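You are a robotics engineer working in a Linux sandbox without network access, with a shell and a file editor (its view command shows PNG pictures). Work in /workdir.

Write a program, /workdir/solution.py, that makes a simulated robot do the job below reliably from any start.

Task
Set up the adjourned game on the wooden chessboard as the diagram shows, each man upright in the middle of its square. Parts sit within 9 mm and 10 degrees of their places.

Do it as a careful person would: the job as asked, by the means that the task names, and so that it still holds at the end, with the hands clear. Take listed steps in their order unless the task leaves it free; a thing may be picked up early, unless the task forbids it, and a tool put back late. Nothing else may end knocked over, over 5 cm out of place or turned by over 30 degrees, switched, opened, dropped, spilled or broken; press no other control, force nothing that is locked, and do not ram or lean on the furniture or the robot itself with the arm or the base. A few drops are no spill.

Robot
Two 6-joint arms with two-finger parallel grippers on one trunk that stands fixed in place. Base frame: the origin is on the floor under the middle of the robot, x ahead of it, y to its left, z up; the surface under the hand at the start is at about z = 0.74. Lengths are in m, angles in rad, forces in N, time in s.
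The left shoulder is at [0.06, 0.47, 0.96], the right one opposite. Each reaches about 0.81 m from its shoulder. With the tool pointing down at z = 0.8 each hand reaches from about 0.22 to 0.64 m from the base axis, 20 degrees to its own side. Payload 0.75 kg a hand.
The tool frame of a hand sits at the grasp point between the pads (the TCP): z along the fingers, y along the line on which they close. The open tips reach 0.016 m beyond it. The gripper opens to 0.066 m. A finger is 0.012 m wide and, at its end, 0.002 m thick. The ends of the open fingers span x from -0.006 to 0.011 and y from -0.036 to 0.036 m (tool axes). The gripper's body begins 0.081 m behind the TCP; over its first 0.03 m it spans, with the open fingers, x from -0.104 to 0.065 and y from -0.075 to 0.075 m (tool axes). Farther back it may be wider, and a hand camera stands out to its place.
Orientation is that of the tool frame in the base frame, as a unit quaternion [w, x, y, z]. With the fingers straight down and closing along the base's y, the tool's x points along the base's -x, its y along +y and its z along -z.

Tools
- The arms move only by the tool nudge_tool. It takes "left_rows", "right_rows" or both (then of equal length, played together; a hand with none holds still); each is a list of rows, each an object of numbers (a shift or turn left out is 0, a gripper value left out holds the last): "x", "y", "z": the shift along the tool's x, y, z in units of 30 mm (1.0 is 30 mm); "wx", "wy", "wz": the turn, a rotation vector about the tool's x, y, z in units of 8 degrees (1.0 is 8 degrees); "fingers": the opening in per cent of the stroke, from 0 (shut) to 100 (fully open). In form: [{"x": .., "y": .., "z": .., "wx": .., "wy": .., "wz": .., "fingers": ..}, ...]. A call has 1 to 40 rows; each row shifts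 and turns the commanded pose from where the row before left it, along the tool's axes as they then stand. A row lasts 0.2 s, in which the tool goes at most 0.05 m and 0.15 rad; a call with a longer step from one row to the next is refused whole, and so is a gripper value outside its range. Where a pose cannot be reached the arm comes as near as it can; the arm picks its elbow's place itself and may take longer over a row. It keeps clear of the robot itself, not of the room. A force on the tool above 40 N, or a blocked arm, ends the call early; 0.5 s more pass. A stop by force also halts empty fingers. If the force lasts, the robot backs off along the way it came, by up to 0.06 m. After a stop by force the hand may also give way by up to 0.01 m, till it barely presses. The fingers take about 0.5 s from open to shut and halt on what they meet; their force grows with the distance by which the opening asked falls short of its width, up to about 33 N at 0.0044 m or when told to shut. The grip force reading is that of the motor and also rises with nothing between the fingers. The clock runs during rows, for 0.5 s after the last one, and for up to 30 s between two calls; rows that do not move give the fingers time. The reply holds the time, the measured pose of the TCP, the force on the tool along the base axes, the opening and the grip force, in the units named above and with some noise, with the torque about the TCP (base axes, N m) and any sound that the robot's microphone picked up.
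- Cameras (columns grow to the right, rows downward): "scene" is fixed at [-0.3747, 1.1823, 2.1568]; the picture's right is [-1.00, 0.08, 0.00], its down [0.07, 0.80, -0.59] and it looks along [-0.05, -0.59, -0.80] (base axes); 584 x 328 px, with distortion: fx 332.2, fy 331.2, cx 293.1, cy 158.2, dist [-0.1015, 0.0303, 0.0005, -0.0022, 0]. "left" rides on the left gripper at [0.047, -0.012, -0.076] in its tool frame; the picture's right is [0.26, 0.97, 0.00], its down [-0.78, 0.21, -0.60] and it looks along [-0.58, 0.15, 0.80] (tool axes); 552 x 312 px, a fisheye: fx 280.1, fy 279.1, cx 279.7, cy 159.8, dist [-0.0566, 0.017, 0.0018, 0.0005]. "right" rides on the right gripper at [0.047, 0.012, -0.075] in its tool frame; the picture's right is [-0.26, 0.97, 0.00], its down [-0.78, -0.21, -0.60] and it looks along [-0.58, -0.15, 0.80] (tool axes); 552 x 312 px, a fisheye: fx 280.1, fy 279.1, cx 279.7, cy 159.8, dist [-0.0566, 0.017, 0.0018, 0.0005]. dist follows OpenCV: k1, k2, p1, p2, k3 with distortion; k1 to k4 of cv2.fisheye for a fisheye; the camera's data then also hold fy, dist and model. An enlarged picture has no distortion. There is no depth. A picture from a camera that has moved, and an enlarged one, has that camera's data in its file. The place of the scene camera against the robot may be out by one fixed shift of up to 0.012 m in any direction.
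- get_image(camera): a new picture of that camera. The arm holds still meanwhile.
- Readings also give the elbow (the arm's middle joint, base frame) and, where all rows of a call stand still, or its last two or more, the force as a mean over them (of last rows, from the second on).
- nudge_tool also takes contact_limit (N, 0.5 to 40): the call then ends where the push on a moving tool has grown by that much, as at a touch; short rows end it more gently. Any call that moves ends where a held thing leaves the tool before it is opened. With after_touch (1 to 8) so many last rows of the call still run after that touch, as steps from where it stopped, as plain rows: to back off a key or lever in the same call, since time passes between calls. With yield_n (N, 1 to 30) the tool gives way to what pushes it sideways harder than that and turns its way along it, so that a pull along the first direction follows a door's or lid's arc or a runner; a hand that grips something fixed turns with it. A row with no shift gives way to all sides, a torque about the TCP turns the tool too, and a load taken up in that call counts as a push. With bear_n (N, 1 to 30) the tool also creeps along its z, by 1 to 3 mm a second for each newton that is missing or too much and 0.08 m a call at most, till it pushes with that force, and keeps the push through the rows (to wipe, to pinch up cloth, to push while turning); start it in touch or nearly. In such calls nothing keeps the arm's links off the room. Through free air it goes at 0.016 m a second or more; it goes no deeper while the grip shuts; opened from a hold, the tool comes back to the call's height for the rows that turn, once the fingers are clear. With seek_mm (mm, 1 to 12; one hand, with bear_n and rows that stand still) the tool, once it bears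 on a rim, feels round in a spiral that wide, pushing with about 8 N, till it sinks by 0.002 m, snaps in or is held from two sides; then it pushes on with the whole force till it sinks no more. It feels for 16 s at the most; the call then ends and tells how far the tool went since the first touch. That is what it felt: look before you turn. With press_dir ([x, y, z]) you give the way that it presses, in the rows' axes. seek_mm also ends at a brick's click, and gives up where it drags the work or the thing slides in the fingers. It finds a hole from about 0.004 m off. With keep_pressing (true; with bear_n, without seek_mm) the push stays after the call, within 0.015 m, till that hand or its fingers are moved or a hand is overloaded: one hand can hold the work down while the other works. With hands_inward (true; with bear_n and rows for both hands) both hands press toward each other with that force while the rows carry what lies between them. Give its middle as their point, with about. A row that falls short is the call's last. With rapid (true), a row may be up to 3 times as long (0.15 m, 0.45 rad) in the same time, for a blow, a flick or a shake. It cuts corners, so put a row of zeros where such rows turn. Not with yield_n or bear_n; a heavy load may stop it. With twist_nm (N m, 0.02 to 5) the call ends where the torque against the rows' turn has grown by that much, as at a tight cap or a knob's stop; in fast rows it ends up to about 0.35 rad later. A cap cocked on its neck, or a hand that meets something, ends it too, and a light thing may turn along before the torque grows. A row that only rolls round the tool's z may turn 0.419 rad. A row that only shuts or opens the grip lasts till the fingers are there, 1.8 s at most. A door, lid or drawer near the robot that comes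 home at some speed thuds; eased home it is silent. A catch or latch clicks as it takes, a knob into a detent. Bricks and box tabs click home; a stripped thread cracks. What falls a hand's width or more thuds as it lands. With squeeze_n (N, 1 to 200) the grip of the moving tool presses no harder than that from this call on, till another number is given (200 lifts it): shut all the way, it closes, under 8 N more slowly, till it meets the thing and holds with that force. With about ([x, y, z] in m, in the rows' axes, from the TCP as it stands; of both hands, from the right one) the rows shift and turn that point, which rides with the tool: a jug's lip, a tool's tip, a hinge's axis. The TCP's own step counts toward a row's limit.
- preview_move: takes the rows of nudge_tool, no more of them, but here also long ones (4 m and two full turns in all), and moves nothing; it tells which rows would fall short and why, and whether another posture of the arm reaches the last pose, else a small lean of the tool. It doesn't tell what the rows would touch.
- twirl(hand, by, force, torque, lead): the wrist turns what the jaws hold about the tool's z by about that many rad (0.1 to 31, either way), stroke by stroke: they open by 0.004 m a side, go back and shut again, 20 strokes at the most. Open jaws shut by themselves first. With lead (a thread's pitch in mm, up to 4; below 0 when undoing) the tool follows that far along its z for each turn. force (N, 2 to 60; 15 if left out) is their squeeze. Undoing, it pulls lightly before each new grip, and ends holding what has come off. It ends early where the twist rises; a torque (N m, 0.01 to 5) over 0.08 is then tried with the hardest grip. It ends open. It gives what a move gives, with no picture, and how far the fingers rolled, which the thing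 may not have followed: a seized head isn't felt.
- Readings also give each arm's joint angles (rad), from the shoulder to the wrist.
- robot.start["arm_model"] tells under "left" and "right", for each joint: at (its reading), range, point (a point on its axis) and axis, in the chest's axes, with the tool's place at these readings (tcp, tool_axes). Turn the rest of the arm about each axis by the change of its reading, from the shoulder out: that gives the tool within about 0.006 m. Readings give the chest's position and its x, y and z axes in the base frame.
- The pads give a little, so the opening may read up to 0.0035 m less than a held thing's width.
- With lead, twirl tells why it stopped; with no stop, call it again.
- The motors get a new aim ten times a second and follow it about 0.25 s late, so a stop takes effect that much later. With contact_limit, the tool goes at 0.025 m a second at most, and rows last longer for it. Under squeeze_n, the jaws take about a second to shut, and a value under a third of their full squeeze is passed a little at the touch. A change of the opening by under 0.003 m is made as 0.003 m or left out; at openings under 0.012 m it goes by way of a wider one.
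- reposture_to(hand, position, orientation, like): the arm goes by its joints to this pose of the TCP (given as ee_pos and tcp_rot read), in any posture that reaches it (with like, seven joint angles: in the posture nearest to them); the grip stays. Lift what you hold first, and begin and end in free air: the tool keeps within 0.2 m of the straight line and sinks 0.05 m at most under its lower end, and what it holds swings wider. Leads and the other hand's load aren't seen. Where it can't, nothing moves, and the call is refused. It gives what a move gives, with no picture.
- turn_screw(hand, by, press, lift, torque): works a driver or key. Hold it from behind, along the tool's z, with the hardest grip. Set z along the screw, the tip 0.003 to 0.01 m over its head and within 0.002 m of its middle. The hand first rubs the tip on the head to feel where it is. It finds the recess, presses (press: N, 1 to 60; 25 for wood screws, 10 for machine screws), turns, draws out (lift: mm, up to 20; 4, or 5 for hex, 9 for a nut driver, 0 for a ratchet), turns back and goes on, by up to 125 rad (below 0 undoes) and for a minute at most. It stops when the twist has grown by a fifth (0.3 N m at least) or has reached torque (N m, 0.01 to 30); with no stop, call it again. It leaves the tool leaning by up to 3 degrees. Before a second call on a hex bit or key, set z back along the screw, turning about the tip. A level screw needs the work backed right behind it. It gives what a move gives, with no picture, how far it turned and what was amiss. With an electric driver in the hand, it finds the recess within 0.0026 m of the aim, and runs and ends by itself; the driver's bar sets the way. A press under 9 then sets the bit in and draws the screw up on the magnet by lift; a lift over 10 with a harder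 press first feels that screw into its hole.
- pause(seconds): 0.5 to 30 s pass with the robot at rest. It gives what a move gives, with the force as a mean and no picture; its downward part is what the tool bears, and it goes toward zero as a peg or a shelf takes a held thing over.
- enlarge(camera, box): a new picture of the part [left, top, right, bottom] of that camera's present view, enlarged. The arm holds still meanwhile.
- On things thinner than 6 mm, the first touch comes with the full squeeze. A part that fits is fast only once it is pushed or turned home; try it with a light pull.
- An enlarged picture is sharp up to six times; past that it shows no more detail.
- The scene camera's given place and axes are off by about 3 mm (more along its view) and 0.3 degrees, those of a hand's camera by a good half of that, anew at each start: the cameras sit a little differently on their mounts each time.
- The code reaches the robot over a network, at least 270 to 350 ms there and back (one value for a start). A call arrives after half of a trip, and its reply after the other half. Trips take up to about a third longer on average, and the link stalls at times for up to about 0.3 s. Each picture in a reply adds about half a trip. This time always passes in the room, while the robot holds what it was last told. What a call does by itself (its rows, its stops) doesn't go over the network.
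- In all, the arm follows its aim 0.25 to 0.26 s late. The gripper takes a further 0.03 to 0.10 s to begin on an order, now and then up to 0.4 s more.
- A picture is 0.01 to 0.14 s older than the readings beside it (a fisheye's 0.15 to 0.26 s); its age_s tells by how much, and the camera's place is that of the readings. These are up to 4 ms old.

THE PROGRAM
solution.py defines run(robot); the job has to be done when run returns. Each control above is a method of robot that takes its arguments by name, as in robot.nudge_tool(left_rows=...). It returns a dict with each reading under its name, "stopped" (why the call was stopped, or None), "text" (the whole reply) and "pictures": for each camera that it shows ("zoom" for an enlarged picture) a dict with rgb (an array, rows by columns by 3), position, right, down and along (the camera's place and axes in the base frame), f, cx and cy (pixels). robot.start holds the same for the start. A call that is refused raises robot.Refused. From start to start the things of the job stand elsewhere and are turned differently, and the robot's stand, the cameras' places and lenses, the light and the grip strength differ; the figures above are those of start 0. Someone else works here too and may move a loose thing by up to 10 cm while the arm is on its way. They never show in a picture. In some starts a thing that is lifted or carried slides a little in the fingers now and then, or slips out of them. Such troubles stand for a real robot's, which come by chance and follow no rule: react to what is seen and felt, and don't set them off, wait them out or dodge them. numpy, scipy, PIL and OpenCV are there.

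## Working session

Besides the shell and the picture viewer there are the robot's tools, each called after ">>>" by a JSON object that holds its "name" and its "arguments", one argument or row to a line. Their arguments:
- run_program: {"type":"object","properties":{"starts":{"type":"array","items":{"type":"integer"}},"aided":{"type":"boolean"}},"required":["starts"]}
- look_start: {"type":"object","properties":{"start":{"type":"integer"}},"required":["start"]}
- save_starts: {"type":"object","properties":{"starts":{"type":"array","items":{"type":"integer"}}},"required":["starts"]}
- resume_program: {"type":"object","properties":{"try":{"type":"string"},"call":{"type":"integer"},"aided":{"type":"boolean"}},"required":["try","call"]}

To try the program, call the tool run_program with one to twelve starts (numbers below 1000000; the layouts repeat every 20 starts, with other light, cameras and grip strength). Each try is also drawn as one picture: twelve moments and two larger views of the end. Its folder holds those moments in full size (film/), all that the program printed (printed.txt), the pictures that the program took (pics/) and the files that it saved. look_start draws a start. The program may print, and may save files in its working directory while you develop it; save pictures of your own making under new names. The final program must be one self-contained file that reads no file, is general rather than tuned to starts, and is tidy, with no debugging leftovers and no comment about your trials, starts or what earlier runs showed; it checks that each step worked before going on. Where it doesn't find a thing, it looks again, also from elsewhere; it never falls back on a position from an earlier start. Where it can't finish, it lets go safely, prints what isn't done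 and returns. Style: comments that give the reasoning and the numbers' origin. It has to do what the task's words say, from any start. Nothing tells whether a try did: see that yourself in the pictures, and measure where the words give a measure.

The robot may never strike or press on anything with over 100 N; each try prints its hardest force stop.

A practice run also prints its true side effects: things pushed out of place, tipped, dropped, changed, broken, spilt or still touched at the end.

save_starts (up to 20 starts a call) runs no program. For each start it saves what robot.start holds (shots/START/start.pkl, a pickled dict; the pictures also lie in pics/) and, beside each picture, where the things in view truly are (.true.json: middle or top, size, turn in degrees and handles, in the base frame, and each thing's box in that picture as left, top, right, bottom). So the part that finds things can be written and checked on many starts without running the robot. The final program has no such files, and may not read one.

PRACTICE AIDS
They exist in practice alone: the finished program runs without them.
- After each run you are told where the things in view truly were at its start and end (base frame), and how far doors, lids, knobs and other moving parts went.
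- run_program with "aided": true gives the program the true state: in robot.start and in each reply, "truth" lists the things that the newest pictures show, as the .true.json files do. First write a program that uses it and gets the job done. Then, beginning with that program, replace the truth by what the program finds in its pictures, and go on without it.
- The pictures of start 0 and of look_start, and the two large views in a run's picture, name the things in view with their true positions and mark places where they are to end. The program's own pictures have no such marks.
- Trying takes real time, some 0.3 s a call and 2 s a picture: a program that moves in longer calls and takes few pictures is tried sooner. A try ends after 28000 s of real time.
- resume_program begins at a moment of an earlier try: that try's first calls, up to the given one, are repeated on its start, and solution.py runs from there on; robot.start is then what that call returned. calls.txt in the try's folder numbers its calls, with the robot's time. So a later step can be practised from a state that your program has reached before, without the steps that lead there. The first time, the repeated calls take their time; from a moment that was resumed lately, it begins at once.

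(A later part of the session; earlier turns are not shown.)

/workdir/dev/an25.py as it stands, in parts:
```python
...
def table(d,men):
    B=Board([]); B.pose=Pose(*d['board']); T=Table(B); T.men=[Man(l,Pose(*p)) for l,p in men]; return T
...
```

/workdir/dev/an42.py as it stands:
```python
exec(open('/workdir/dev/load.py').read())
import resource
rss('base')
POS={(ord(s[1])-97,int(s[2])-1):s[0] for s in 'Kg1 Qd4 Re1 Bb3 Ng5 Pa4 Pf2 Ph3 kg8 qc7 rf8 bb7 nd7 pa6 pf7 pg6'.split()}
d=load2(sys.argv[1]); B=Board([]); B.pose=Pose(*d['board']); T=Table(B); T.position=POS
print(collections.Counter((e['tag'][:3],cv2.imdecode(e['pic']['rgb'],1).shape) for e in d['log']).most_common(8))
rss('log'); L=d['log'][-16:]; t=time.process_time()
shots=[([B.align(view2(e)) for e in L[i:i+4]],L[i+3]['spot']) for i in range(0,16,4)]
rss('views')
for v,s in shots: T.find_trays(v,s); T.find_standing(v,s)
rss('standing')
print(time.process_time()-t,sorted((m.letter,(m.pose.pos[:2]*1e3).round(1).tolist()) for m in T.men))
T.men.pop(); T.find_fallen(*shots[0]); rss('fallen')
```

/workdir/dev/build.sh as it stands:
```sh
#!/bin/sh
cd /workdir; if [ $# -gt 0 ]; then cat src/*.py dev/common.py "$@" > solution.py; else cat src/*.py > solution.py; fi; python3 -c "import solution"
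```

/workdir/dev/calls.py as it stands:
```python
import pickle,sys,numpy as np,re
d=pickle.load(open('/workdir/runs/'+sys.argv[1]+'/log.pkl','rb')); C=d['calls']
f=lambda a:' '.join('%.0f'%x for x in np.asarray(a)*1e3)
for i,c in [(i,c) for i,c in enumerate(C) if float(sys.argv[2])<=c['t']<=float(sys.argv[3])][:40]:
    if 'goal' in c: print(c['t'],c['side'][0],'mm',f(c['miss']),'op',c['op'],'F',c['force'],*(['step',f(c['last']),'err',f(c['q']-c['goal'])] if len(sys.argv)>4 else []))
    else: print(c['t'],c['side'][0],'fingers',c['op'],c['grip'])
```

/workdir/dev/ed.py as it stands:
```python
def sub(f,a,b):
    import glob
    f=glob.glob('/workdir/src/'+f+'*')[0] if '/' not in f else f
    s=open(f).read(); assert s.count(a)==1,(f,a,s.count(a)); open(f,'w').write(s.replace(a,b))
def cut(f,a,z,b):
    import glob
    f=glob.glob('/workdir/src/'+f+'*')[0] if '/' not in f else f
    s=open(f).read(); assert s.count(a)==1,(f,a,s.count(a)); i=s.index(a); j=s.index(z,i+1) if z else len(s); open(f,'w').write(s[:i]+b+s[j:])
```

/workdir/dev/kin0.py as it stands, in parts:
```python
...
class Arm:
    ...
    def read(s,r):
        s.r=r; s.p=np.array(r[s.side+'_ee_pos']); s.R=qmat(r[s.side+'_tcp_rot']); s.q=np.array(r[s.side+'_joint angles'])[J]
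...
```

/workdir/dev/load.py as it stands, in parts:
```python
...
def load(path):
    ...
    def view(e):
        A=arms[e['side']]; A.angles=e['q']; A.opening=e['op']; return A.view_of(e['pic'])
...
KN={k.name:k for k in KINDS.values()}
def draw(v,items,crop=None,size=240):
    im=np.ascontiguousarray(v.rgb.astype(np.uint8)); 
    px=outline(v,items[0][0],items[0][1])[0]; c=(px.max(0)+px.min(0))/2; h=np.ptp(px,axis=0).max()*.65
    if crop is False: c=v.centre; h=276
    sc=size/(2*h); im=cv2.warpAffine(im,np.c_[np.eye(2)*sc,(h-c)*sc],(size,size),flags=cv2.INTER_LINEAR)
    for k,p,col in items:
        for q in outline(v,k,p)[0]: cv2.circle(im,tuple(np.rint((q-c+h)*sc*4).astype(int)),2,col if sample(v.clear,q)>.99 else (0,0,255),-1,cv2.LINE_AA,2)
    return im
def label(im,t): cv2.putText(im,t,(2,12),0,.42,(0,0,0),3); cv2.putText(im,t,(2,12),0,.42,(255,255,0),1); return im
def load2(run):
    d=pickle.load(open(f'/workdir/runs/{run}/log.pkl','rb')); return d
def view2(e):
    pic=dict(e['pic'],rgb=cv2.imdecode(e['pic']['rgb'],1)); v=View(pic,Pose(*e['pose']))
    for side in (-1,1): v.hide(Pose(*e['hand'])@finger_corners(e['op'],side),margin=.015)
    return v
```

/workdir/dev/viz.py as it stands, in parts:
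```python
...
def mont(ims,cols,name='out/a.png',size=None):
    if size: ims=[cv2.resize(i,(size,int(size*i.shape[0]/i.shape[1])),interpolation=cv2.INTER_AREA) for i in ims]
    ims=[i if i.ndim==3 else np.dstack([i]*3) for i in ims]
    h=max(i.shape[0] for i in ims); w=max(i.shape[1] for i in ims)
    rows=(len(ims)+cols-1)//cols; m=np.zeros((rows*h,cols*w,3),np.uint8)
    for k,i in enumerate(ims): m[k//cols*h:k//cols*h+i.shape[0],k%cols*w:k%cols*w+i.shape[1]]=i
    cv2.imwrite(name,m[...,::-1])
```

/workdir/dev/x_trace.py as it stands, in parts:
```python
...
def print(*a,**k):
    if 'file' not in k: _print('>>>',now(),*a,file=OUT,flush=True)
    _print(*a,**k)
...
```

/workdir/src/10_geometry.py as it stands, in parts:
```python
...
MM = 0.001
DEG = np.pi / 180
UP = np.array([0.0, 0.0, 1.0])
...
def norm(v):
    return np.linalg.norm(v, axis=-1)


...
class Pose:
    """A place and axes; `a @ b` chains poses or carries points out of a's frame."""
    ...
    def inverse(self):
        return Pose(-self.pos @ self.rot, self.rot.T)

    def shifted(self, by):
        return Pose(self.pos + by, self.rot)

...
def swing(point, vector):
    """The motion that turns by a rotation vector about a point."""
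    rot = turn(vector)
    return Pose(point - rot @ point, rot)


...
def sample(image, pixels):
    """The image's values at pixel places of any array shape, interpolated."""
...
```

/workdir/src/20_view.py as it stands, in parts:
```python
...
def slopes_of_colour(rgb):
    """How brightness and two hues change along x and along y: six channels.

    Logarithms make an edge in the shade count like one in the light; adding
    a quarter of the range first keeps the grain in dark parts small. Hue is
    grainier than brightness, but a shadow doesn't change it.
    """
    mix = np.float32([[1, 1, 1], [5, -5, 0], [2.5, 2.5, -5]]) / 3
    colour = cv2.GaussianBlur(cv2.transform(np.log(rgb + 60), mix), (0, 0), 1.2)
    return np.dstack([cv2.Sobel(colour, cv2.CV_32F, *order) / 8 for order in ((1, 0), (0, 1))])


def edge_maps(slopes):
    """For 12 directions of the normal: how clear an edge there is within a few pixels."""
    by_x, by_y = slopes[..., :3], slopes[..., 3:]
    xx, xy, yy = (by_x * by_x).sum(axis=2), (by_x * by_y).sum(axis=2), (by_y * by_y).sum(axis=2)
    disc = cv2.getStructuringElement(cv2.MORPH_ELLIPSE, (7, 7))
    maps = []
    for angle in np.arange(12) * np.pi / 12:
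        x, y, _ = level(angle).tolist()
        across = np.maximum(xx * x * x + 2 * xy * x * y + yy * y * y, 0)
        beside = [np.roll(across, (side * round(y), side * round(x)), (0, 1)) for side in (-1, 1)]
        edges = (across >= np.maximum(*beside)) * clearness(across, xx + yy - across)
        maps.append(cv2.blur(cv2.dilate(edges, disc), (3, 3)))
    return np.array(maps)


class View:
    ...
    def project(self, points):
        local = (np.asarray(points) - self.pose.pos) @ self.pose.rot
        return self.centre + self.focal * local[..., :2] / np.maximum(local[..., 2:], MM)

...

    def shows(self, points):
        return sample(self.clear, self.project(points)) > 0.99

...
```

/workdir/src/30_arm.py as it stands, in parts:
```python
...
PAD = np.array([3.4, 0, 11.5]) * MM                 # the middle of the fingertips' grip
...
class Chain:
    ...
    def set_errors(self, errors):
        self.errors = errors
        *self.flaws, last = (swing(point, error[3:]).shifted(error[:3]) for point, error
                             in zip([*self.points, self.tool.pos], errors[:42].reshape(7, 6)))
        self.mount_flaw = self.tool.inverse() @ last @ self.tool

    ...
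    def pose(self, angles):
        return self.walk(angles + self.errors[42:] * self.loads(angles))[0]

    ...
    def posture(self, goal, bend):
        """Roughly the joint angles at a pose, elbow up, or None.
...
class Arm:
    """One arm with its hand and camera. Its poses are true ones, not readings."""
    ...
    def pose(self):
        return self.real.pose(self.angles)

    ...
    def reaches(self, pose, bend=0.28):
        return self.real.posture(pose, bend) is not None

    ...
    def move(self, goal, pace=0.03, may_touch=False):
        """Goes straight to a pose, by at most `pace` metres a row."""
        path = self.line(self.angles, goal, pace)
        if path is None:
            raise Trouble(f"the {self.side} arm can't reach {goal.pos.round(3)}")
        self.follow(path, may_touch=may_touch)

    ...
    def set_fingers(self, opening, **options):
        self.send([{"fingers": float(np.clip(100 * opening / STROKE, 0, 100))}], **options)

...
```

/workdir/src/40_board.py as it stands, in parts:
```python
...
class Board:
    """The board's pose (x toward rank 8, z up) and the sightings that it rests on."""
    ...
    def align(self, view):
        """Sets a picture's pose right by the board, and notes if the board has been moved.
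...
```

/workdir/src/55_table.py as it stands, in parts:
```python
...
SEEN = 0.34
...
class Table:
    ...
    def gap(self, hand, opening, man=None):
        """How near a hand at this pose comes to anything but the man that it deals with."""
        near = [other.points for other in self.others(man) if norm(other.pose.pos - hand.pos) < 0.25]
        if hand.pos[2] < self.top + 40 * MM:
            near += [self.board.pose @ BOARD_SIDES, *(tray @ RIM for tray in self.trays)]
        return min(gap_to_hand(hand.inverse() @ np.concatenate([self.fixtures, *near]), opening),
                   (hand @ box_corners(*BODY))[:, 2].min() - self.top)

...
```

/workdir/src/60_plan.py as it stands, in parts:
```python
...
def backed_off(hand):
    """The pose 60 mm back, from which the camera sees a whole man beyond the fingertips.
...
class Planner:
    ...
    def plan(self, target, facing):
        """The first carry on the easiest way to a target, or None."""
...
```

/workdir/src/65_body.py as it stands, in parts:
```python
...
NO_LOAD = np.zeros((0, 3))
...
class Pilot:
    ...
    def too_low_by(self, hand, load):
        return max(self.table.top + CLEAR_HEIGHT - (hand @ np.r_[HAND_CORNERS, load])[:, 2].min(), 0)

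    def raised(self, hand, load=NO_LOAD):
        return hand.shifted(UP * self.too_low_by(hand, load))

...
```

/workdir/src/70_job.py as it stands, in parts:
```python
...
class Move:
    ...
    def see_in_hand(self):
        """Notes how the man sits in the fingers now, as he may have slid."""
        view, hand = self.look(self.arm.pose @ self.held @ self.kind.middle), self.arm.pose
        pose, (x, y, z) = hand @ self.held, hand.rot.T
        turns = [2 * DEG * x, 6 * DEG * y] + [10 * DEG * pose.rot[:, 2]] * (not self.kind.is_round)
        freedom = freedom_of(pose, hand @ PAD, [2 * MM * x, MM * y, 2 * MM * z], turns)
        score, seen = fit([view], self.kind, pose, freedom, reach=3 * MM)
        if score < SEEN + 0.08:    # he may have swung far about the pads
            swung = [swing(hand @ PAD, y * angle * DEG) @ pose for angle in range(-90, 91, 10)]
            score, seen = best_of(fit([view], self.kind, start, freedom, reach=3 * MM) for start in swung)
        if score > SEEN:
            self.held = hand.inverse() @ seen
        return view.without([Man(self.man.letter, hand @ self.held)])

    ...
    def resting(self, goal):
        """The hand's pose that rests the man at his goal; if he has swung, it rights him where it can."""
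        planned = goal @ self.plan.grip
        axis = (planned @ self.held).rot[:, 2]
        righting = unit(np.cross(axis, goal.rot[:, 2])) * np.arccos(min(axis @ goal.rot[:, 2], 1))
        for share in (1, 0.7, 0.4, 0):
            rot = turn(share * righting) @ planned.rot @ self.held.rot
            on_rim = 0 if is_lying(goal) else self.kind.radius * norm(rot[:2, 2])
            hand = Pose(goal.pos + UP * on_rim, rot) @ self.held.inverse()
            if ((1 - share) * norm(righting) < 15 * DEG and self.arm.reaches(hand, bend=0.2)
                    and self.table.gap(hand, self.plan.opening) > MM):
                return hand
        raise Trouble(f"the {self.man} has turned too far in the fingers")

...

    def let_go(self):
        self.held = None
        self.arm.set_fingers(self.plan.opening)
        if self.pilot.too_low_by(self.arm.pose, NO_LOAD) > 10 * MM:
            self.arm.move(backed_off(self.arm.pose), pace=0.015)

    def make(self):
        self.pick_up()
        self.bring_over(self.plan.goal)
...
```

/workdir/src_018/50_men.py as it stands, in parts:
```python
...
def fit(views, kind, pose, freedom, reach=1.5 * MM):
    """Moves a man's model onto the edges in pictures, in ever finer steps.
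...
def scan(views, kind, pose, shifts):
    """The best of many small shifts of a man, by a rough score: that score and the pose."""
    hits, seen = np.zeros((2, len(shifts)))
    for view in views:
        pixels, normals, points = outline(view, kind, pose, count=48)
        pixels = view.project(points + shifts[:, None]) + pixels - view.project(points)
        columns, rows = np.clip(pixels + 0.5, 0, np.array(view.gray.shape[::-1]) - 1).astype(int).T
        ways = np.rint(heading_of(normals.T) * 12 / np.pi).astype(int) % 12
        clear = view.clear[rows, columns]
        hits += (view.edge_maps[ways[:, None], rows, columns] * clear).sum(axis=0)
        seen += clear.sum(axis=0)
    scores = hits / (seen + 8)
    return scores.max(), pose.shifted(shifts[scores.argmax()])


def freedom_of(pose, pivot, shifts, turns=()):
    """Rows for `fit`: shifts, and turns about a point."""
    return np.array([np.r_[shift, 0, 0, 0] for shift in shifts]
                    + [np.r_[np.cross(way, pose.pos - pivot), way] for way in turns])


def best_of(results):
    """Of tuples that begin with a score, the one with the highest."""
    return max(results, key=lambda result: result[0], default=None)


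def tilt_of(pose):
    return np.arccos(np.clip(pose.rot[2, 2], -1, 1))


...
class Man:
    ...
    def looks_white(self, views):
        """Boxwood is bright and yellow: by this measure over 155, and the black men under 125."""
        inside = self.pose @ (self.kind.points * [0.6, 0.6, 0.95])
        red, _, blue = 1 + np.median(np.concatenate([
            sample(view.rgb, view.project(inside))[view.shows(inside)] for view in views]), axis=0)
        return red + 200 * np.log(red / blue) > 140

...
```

```bash
cd /workdir && python3 dev/an42.py 023_start204; grep -n "\.rgb\|\.gray\|slopes_of_colour\|edge_maps" src/*.py; cat dev/common.py
```

```text
base ['95396', '44356']
[(('set', (552, 552, 3)), 50), (('pic', (552, 552, 3)), 34), (('sur', (552, 552, 3)), 24), (('cal', (552, 552, 3)), 16), (('dia', (552, 552, 3)), 4), (('fin', (552, 552, 3)), 2)]
log ['122480', '68340']
views ['590756', '509124']
standing ['590756', '508112']
70.953404639 [('B', [297.8, 36.0]), ('K', [218.8, -154.5]), ('N', [371.8, -156.9]), ('P', [258.6, -117.7]), ('P', [295.1, -191.0]), ('P', [337.4, 72.1]), ('Q', [334.9, -40.5]), ('R', [219.6, -73.7]), ('b', [450.1, 34.0]), ('k', [484.2, -157.7]), ('n', [448.8, -42.0]), ('p', [408.6, -156.8]), ('p', [411.7, 70.7]), ('p', [446.3, -119.1]), ('q', [449.2, -5.5]), ('r', [484.7, -120.7])]
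fallen ['590756', '510500']
src/20_view.py:19:def slopes_of_colour(rgb):
src/20_view.py:31:def edge_maps(slopes):
src/20_view.py:50:        self.rgb = np.asarray(picture["rgb"], np.float32)
src/20_view.py:51:        self.gray = self.rgb.mean(axis=2)
src/20_view.py:52:        self.slopes_of_colour = slopes_of_colour(self.rgb)
src/20_view.py:53:        self.edge_maps = edge_maps(self.slopes_of_colour)
src/20_view.py:58:        self.clear = np.zeros(self.gray.shape, np.float32)
src/40_board.py:29:        for places, pixels in find_chequers(view.gray):
src/40_board.py:104:            return [sample(view.gray, view.project(patches)) for view in views if view.shows(patches).all()]
src/45_diagram.py:45:    for places, pixels in find_chequers(view.gray):
src/45_diagram.py:66:        gray, seen = sample(view.gray, view.project(points)), view.shows(points).all(axis=0)
src/45_diagram.py:79:            green = sample(view.rgb, view.project(points))[..., 1]    # green squares look pale in it
src/50_men.py:80:    slopes = sample(view.slopes_of_colour, pixels[:, None] + steps[:, None] * normals[:, None])
src/50_men.py:130:        columns, rows = np.clip(pixels + 0.5, 0, np.array(view.gray.shape[::-1]) - 1).astype(int).T
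src/50_men.py:133:        hits += (view.edge_maps[ways[:, None], rows, columns] * clear).sum(axis=0)
src/50_men.py:181:            sample(view.rgb, view.project(inside))[view.shows(inside)] for view in views]), axis=0)
src/55_table.py:113:            red, green, blue = np.log(sample(view.rgb, view.project(floor)) + 20).T
import pickle, time
T0=time.time(); CAP=5000; LOG=[]; TAG=['']; TRUTH=[[]]; OUT=open('notes.txt','w'); ARMS={}
def F(a): return '[ '+' '.join('%.1f'%x for x in a)+' ]' if isinstance(a,np.ndarray) else a
def P(*a): print(*map(F,a),file=OUT,flush=True)
def pp(p): return (p.pos,p.rot)
class Rb:
    def __init__(s,robot): s.r=robot; TRUTH[0]=robot.start.get('truth',[])
    def __getattr__(s,k): return getattr(s.r,k)
    def enlarge(s,camera,box):
        if time.time()-T0>CAP: raise KeyboardInterrupt
        r=s.r.enlarge(camera=camera,box=box); A=ARMS[camera]; TRUTH[0]=r.get('truth',[])
        LOG.append(dict(tag=TAG[0],side=camera,pic=r['pictures']['zoom'],q=A.angles,op=A.opening,truth=TRUTH[0]))
        return r
    def nudge_tool(s,**k):
        r=s.r.nudge_tool(**k); side='left' if 'left_rows' in k else 'right'
        CALLS.append(dict(tag=TAG[0],side=side,k=k,text=r['text'],t=r['t'],stopped=r['stopped'],op=r[side+'_opening'],force=r[side+'_contact_force'],grip=r[side+'_grip_force'],npic=len(LOG)))
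        if r['stopped']: P('STOPPED',r['t'],r['stopped'])
        return r
CALLS=[]
_follow=Arm.follow
def _f(s,*legs,**k):
    q0=s.angles
    try: _follow(s,*legs,**k)
    finally:
        full=[q0]+[q for l in legs for q in l]
        CALLS[-1].update(q0=q0,goal=full[-1],last=full[-1]-full[-2],q=s.angles,miss=s.pose@PAD-s.real.pose(full[-1])@PAD)
Arm.follow=_f
```

```bash
cd /workdir && cat > /tmp/e.py <<'EOF'
exec(open('/workdir/dev/ed.py').read())
sub('20','''    """For 12 directions of the normal: how clear an edge there is within a few pixels."""''',
 '''    """For 12 directions of the normal: how clear an edge there is within a few pixels, from 0 to 255."""''')
sub('20','''        maps.append(cv2.blur(cv2.dilate(edges, disc), (3, 3)))''',
 '''        maps.append(cv2.blur(cv2.dilate(cv2.convertScaleAbs(edges, alpha=255), disc), (3, 3)))''')
sub('20','''        self.rgb = np.asarray(picture["rgb"], np.float32)
        self.gray = self.rgb.mean(axis=2)
''','''        self.rgb = np.asarray(picture["rgb"], np.uint8)
        self.gray = self.rgb.mean(axis=2, dtype=np.float32)
''')
sub('20','np.log(rgb + 60)','np.log(np.float32(rgb) + 60)')
sub('20','''    def shows(self, points):''','''    def colours(self, points):
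        return sample(self.rgb, self.project(points)).astype(float)

    def shows(self, points):''')
sub('45','sample(view.rgb, view.project(points))[..., 1]','view.colours(points)[..., 1]')
sub('50','''        red, _, blue = 1 + np.median(np.concatenate([
            sample(view.rgb, view.project(inside))[view.shows(inside)] for view in views]), axis=0)''',
'''        colours = np.concatenate([view.colours(inside)[view.shows(inside)] for view in views])
        red, _, blue = 1 + np.median(colours, axis=0)''')
sub('55','np.log(sample(view.rgb, view.project(floor)) + 20)','np.log(view.colours(floor) + 20)')
sub('50','scores = hits / (seen + 8)','scores = hits / 255 / (seen + 8)')
EOF
python3 /tmp/e.py; python3 dev/an42.py 023_start204; python3 -c "
import pickle;d=pickle.load(open('/workdir/runs/023_start206/log.pkl','rb'));print(d['start']['pictures']['left']['rgb'].dtype)"; grep -n -B3 -A6 "inhand 118" runs/023_start206/notes.txt; grep -n -B8 -A6 ">>>" runs/023_start204/notes.txt
```

```text
base ['95532', '44340']
[(('set', (552, 552, 3)), 50), (('pic', (552, 552, 3)), 34), (('sur', (552, 552, 3)), 24), (('cal', (552, 552, 3)), 16), (('dia', (552, 552, 3)), 4), (('fin', (552, 552, 3)), 2)]
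log ['122640', '68324']
views ['368320', '310192']
standing ['371988', '312756']
67.860198039 [('B', [297.8, 36.0]), ('K', [218.8, -154.5]), ('N', [371.8, -156.9]), ('P', [258.6, -117.7]), ('P', [295.1, -191.0]), ('P', [337.4, 72.1]), ('Q', [334.9, -40.5]), ('R', [219.6, -73.7]), ('b', [450.1, 34.0]), ('k', [484.2, -157.7]), ('n', [448.8, -42.0]), ('p', [408.6, -156.8]), ('p', [411.7, 70.7]), ('p', [446.3, -119.1]), ('q', [449.2, -5.5]), ('r', [484.7, -120.7])]
fallen ['371996', '312764']
uint8
124-   locate 116 0.70 [ 0.6 0.2 ] 
125-   locate 117 0.59 [ 0.2 0.1 ] 
126-   shut 14.3 of 16.0 head at [ 2.2 -0.3 10.9 ]
127:   inhand 118 0.23 op 14.3 head [ 2.2 -0.3 10.9 ] turn [ 0.0 0.0 0.0 ] tilt 0 
128-   inhand 119 0.31 op 14.3 head [ 2.2 -0.3 10.9 ] turn [ 0.0 0.0 0.0 ] tilt 0 
129-   locate 120 0.64 [ 2.0 -0.6 ] 
130-PLAN 820.3 white bishop left  effort 0.1 [ 404.3 269.3 744.8 ] to [ -1.5 2.5 ] tilt 0 lean -0 -0 twist 0 0 cpu 2
131-   locate 121 0.80 [ 0.4 -0.7 ] 
132-   locate 122 0.73 [ -0.3 0.4 ] 
133-   shut 12.0 of 12.4 head at [ 3.9 0.1 11.5 ]
60-   inhand 68 0.67 op 14.4 head [ 2.4 -0.5 11.9 ] turn [ 0.1 -0.2 0.0 ] tilt 0 
61-   locate 69 0.79 [ -0.6 -0.6 ] 
62-PLAN 393.8 white rook left  effort 0.3 [ 284.9 258.7 745.7 ] to [ -3.5 -0.5 ] tilt 0 lean -0 -0 twist -2 -16 cpu 1
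63-   locate 70 0.66 [ 0.3 -0.5 ] 
64-   locate 71 0.65 [ 0.1 0.3 ] 
65-   shut 17.3 of 18.4 head at [ 2.4 -0.3 11.4 ]
66-   inhand 72 0.46 op 17.1 head [ 3.1 0.1 11.2 ] turn [ -0.5 0.4 0.0 ] tilt 1 
67-   inhand 73 0.46 op 17.1 head [ 5.8 0.1 11.3 ] turn [ -0.0 -5.2 -0.0 ] tilt 5 
68:>>> 429.4 the left arm can't reach [ 0.221 -0.087  0.861]; looking again
69:>>> 430.4 the left arm can't reach [ 0.221 -0.087  0.861]
70-PLAN 430.4 white queen left  effort 0.3 [ 341.5 263.1 745.7 ] to [ -0.5 0.5 ] tilt 0 lean 10 10 twist -9 2 cpu 1
71-   locate 74 0.66 [ 0.3 -0.0 ] 
72-   locate 75 0.58 [ -0.1 -0.0 ] 
73-   shut 14.6 of 16.4 head at [ 3.1 -1.5 11.8 ]
74-   inhand 76 0.54 op 14.6 head [ 3.3 -0.4 10.2 ] turn [ 1.2 -0.7 0.0 ] tilt 2 
75-   inhand 77 0.59 op 14.6 head [ 3.4 0.1 9.9 ] turn [ 0.2 0.1 -0.0 ] tilt 0 
```

```bash
cd /workdir && cat dev/show.py; grep -h inhand runs/02[03]_*/notes.txt | awk '$3<0.45' | wc -l;  grep -h inhand runs/02[03]_*/notes.txt | wc -l; grep inhand runs/02[03]_*/notes.txt | awk '$4<0.45'
```

```text
import sys,re
exec(open('/workdir/dev/load.py').read())
d=load2(sys.argv[1]); ims=[]; size=int(sys.argv[4])
for i,e in enumerate(d['log']):
    if re.search(sys.argv[2],f"#{i}# "+e['tag']) and len(ims)<36:
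        v=view2(e)
        if 'fits' in e and len(sys.argv)<6:
            n,s,p0,p1=e['fits'][-1]; im=label(draw(v,[(KN[n],Pose(*p1),(255,0,0))],size=size),f"{i} {e['tag']} {s:.2f}")
        else:
            im=np.ascontiguousarray(v.rgb.astype(np.uint8))
            last=[x for x in d['log'][i:] if x['tag']==e['tag'] and 'after' in x]
            for l,p in (last[0]['after'] if last else e.get('men',[])):
                m=Man(l,Pose(*p))
                if m.share_in(v)>0:
                    for q in outline(v,m.kind,m.pose,48)[0]: cv2.circle(im,tuple(np.rint(q).astype(int)),1,(255,0,0),-1)
                    cv2.putText(im,l,tuple(np.rint(q).astype(int)),0,.7,(0,255,255),2)
            im=label(cv2.resize(im,(size,int(size*im.shape[0]/im.shape[1])),interpolation=cv2.INTER_AREA),f"{i} "+e['tag'])
        ims.append(im)
mont(ims,int(sys.argv[3]))
7
525
runs/020_start100/notes.txt:   inhand 112 0.44 op 14.4 head [ 5.5 -0.2 11.4 ] turn [ 0.4 1.3 -0.0 ] tilt 1 
runs/020_start113/notes.txt:   inhand 99 0.35 op 14.3 head [ 3.1 1.5 11.1 ] turn [ 2.0 7.1 0.2 ] tilt 103 
runs/020_start113/notes.txt:   inhand 100 0.38 op 14.3 head [ 3.1 0.7 12.3 ] turn [ 2.6 -3.2 -0.0 ] tilt 93 
runs/020_start113/notes.txt:   inhand 111 0.42 op 14.3 head [ 3.5 0.3 13.0 ] turn [ 0.2 2.7 0.0 ] tilt 5 
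runs/023_start206/notes.txt:   inhand 48 0.39 op 12.0 head [ 2.5 0.2 10.2 ] turn [ -0.2 0.9 0.0 ] tilt 1 
runs/023_start206/notes.txt:   inhand 118 0.23 op 14.3 head [ 2.2 -0.3 10.9 ] turn [ 0.0 0.0 0.0 ] tilt 0 
runs/023_start206/notes.txt:   inhand 119 0.31 op 14.3 head [ 2.2 -0.3 10.9 ] turn [ 0.0 0.0 0.0 ] tilt 0 
```

```bash
cd /workdir && cat > dev/an43.py <<'EOF'
exec(open('/workdir/dev/load.py').read())
ims=[]
for run,idx in (('023_start206',(118,119,48)),('020_start113',(99,100,111))):
    d=load2(run); B=Board([]); B.pose=Pose(*d['board'])
    for i in idx:
        e=d['log'][i]; view=B.align(view2(e)); hand=Pose(*e['hand']); n,s,p0,p1=e['fits'][-1]; kind=KN[n]; pose=Pose(*p0)
        x,y,z=hand.rot.T
        turns = [2 * DEG * x, 6 * DEG * y] + [10 * DEG * pose.rot[:, 2]] * (not kind.is_round)
        freedom = freedom_of(pose, hand @ PAD, [2 * MM * x, MM * y, 2 * MM * z], turns)
        t=time.process_time(); res=[]
        for slid in (0,4,8):
            r=[(*fit([view],kind,(swing(hand@PAD,y*a*DEG)@pose).shifted(-UP*slid*MM),freedom,reach=3*MM),a) for a in range(-90,91,10)]
            b=best_of(r); res.append(b); print(run,i,n,'slid',slid,'%.2f'%b[0],b[2],'head',(hand.inverse()@b[1])@kind.grip*1e3,'tilt %.0f'%(tilt_of(b[1])/DEG))
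        print('cpu',time.process_time()-t)
        b=best_of(res); ims.append(label(draw(view,[(kind,b[1],(255,0,0))],size=400),f'{i} {b[0]:.2f}'))
mont(ims,3)
EOF
python3 dev/an43.py
```

```text
023_start206 118 king slid 0 0.23 10 head [ 2.7 -0.4 11.7] tilt 9
023_start206 118 king slid 4 0.53 0 head [  7.5   0.1  14.7] tilt 1
023_start206 118 king slid 8 0.52 10 head [  6.9   0.6  17.2] tilt 1
cpu 0.95517675
023_start206 119 king slid 0 0.31 10 head [  1.9   0.7  12.4] tilt 9
023_start206 119 king slid 4 0.48 10 head [  7.0   0.1  14.6] tilt 2
023_start206 119 king slid 8 0.56 10 head [  6.8   0.5  17.6] tilt 1
cpu 0.8323339790000002
023_start206 48 bishop slid 0 0.40 0 head [  2.0   0.1  11.2] tilt 0
023_start206 48 bishop slid 4 0.40 0 head [  1.6   0.0  11.9] tilt 0
023_start206 48 bishop slid 8 0.30 -10 head [ 8.4 -0.2 17.4] tilt 15
cpu 0.8703392299999999
020_start113 99 king slid 0 0.34 10 head [  3.1   1.4  11.1] tilt 103
020_start113 99 king slid 4 0.33 10 head [  3.4   1.3  15.6] tilt 104
020_start113 99 king slid 8 0.27 0 head [  3.6   0.5  18.1] tilt 101
cpu 0.9244652100000001
020_start113 100 king slid 0 0.38 0 head [  3.1   0.7  12.3] tilt 93
020_start113 100 king slid 4 0.36 0 head [  3.4   1.0  14.3] tilt 96
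020_start113 100 king slid 8 0.31 10 head [  3.7   0.9  16.4] tilt 98
cpu 1.067918079
020_start113 111 king slid 0 0.40 0 head [  3.5   0.2  12.8] tilt 4
020_start113 111 king slid 4 0.36 0 head [ 5.7 -0.9 14.4] tilt 1
020_start113 111 king slid 8 0.37 -10 head [ 6.1 -0.8 14.9] tilt 2
cpu 1.1177517999999997
```

View /workdir/out/a.png

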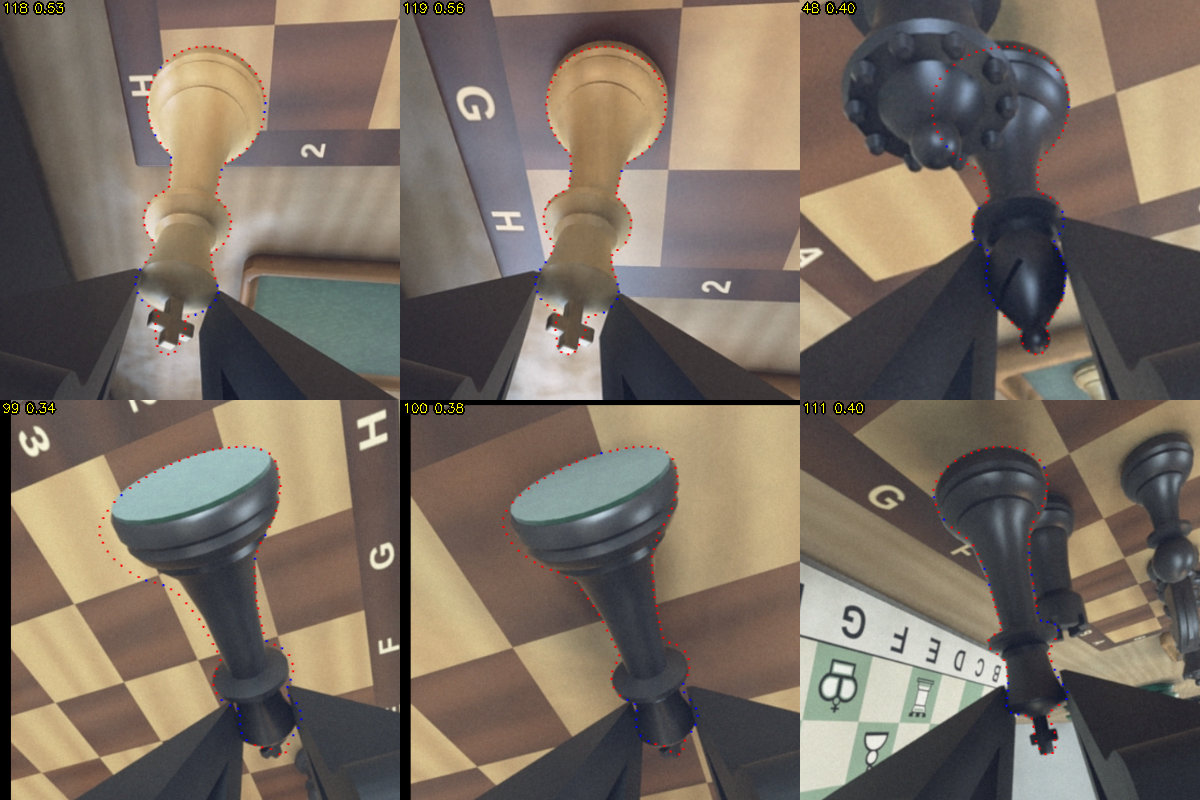

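```bash
cd /workdir && cat > /tmp/e.py <<'EOF'
exec(open('/workdir/dev/ed.py').read())
sub('70','''        turns = [2 * DEG * x, 6 * DEG * y] + [10 * DEG * pose.rot[:, 2]] * (not self.kind.is_round)
''','''        axis = pose.rot[:, 2]
        turns = [2 * DEG * np.cross(y, axis), 6 * DEG * y] + [10 * DEG * axis] * (not self.kind.is_round)
''')
sub('70','''        if score < SEEN + 0.08:    # he may have swung far about the pads
            swung = [swing(hand @ PAD, y * angle * DEG) @ pose for angle in range(-90, 91, 10)]
            score, seen = best_of(fit([view], self.kind, start, freedom, reach=3 * MM) for start in swung)
''','''        if score < SEEN + 0.08:    # he may have swung far about the pads, or slid down to their ends
            starts = [(swing(hand @ PAD, y * angle * DEG) @ pose).shifted(-UP * slid * MM)
                      for angle in range(-90, 91, 10) for slid in (0, 4, 8)]
            score, seen = best_of(fit([view], self.kind, start, freedom, reach=3 * MM) for start in starts)
''')
sub('70','''    def let_go(self):
        self.held = None
        self.arm.set_fingers(self.plan.opening)
        if self.pilot.too_low_by(self.arm.pose, NO_LOAD) > 10 * MM:
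            self.arm.move(backed_off(self.arm.pose), pace=0.015)
''','''    def let_go(self):
        """Opens the fingers and backs off, or goes straight up if the arm can't back off."""
        arm, self.held = self.arm, None
        arm.set_fingers(self.plan.opening)
        if self.pilot.too_low_by(arm.pose, NO_LOAD) > 10 * MM:
            back = backed_off(arm.pose)
            arm.move(back if arm.reaches(back, bend=0.15) else self.pilot.raised(arm.pose), pace=0.015)
''')
EOF
python3 /tmp/e.py; cat > dev/an44.py <<'EOF'
exec(open('/workdir/dev/load.py').read())
d=load2('023_start204')
class R: start=d['start']
A=Arm(R,'left'); A.real.set_errors(d['err']['left'])
c=[c for c in d['calls'] if c['t']<429.5 and 'q' in c][-1]
A.angles=c['q']; h=A.pose; print(c['t'],h.pos*1e3,np.array(c['q'])/DEG, (np.pi-tilt_of(h))/DEG, A.real.limits/DEG)
for dz in range(0,100,10):
    p=h.shifted(UP*dz*MM); q=A.real.posture(p,0.01); print(dz,None if q is None else q/DEG,[A.reaches(p,b) for b in (.15,.2,.28,.5)])
print(backed_off(h).pos*1e3, A.real.posture(backed_off(h),0.01))
EOF
python3 dev/an44.py; python3 dev/calls.py 023_start204 415 445
```

```text
427.3 [220.4 -82.4 799.3] [ 73.3  63.2  35.1   1.3  88.9 -15.4] 5.220904957179807 [[-175.0  175.0]
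 [-104.0   70.0]
 [   2.0  150.1]
 [-175.0  175.0]
 [-105.0  126.0]
 [-175.0  175.0]]
0 [ 73.3  63.2  35.1   1.3  88.9 -15.4] [True, True, True, False]
10 [ 73.3  62.6  34.4   1.3  90.2 -15.5] [True, True, True, False]
20 [ 73.3  62.1  33.6   1.3  91.6 -15.5] [True, True, True, False]
30 [ 73.3  61.6  32.5   1.3  93.0 -15.5] [True, True, True, False]
40 [ 73.3  61.3  31.2   1.3  94.6 -15.5] [True, True, True, False]
50 [ 73.3  61.1  29.7   1.3  96.4 -15.6] [True, True, True, False]
60 [ 73.3  61.1  27.7   1.3  98.3 -15.6] [True, True, True, False]
70 [ 73.3  61.4  25.3   1.3 100.5 -15.6] [True, True, False, False]
80 [ 73.3  62.1  22.1   1.3 103.0 -15.7] [True, False, False, False]
90 [ 73.3  63.8  16.8   1.3 106.6 -15.7] [False, False, False, False]
[221.0 -87.8 859.1] [ 1.3  1.2  0.3  0.0  1.8 -0.3]
416.8 l mm -2 1 2 op 0.0171 F [-2.6, 8.6, -1.4]
420.1 l mm 1 -0 1 op 0.0171 F [1.1, -4.7, -0.8]
422.7 l mm 0 1 -1 op 0.0171 F [-2.9, 8.0, 0.0]
424.1 l mm 1 0 -2 op 0.0169 F [2.8, -10.8, -0.2]
425.6 l mm -0 1 -1 op 0.0169 F [0.3, 1.1, -0.3]
427.3 l mm -0 1 2 op 0.0169 F [-2.6, 8.7, -0.9]
429.4 l fingers 0.034 0.0
430.4 l fingers 0.034 0.1
437.0 l mm 2 -0 2 op 0.034 F [0.6, -1.5, -0.5]
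438.0 l fingers 0.034 0.1
442.0 l mm -0 1 -0 op 0.034 F [-0.9, 0.9, 0.5]
444.8 l fingers 0.0146 15.0
```

```bash
cd /workdir && cat > /tmp/e.py <<'EOF'
exec(open('/workdir/dev/ed.py').read())
sub('70','''            if ((1 - share) * norm(righting) < 15 * DEG and self.arm.reaches(hand, bend=0.2)
                    and self.table.gap(hand, self.plan.opening) > MM):
                return hand
''','''            if ((1 - share) * norm(righting) < 15 * DEG and self.table.gap(hand, self.plan.opening) > MM
                    and all(self.arm.reaches(pose, bend=0.2) for pose in (hand, backed_off(hand)))):
                return hand
''')
EOF
python3 /tmp/e.py; sed -i 's/turns = \[2 \* DEG \* x,/turns = [2 * DEG * np.cross(y,pose.rot[:,2]),/' dev/an43.py; python3 dev/an43.py | grep -v cpu; cat dev/x_shift.py; dev/build.sh dev/x_trace.py
```

```text
023_start206 118 king slid 0 0.23 10 head [  1.3   0.2  11.1] tilt 10
023_start206 118 king slid 4 0.40 0 head [  6.7   0.1  14.8] tilt 2
023_start206 118 king slid 8 0.51 10 head [  7.1   0.3  16.1] tilt 2
023_start206 119 king slid 0 0.29 10 head [  1.7   0.6  11.2] tilt 10
023_start206 119 king slid 4 0.56 0 head [  7.3   0.2  15.3] tilt 2
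023_start206 119 king slid 8 0.56 10 head [  6.9   0.4  17.1] tilt 1
023_start206 48 bishop slid 0 0.42 -10 head [  2.0   0.1  11.0] tilt 0
023_start206 48 bishop slid 4 0.41 0 head [ 1.5 -0.0 12.0] tilt 0
023_start206 48 bishop slid 8 0.30 -20 head [ 8.5 -0.1 16.8] tilt 15
020_start113 99 king slid 0 0.44 10 head [  3.1   0.3  12.1] tilt 100
020_start113 99 king slid 4 0.46 0 head [  3.3   0.3  14.5] tilt 101
020_start113 99 king slid 8 0.30 10 head [  3.9   1.2  20.0] tilt 105
020_start113 100 king slid 0 0.43 0 head [  3.1   0.3  12.2] tilt 92
020_start113 100 king slid 4 0.42 0 head [  3.1   0.2  12.2] tilt 92
020_start113 100 king slid 8 0.34 0 head [  3.5   0.1  16.7] tilt 94
020_start113 111 king slid 0 0.40 10 head [ 3.2 -0.0 13.4] tilt 6
020_start113 111 king slid 4 0.36 -10 head [  6.2   0.3  14.3] tilt 3
020_start113 111 king slid 8 0.34 -10 head [  6.7   0.3  14.9] tilt 4

NP=[0]; _co=Job.carry_out
def _c(s,plan):
    NP[0]+=1; T=s.table; rng=np.random.default_rng(int(abs(plan.man.pose.pos.sum())*1e6))
    if NP[0] in (3,7,11):
        by=level(rng.uniform(0,6.28))*rng.uniform(0.03,0.1); ang=rng.uniform(-15,15)*DEG
        if NP[0]==3:
            i=int(np.argmin([apart(t.pos,plan.man.pose.pos) for t in T.trays])); c=T.trays[i].pos; M=swing(c,UP*ang).shifted(by); T.trays[i]=M@T.trays[i]
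            men=[m for m in T.men if np.abs((s.board.pose.inverse()@m.pose).pos).max()>BOARD_HALF and apart(m.pose.pos,c)<0.15]
        else:
            M=swing(s.board.pose.pos,UP*ang).shifted(by); men=[m for m in T.men if np.abs((s.board.pose.inverse()@m.pose).pos).max()<BOARD_HALF]; s.board.pose=M@s.board.pose
        for m in men: m.pose=M@m.pose
        print('TEST SHIFT',NP[0],by.round(3),round(ang/DEG)); plan=s.next_plan()
    if plan: _co(s,plan)
Job.carry_out=_c
```

```bash
cd /workdir && python3 - <<'EOF'
s=open('dev/common.py').read()
s=s.replace("pic=r['pictures']['zoom'],","pic=dict(r['pictures']['zoom'],rgb=cv2.imencode('.jpg',r['pictures']['zoom']['rgb'],[1,97,cv2.IMWRITE_JPEG_SAMPLING_FACTOR,cv2.IMWRITE_JPEG_SAMPLING_FACTOR_444])[1]),")
open('dev/common.py','w').write(s)
s=open('dev/x_trace.py').read()
import re
s=re.sub(r"        for e in LOG: e\['pic'\]=.*\n","",s)
open('dev/x_trace.py','w').write(s)
EOF
dev/build.sh dev/x_trace.py; free -m; df -h /workdir | tail -1
```

```text
               total        used        free      shared  buff/cache   available
Mem:            3984         329        3381          13         507        3654
Swap:              0           0           0
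/dev/vda        252G  7.6G   74G  10% /
```

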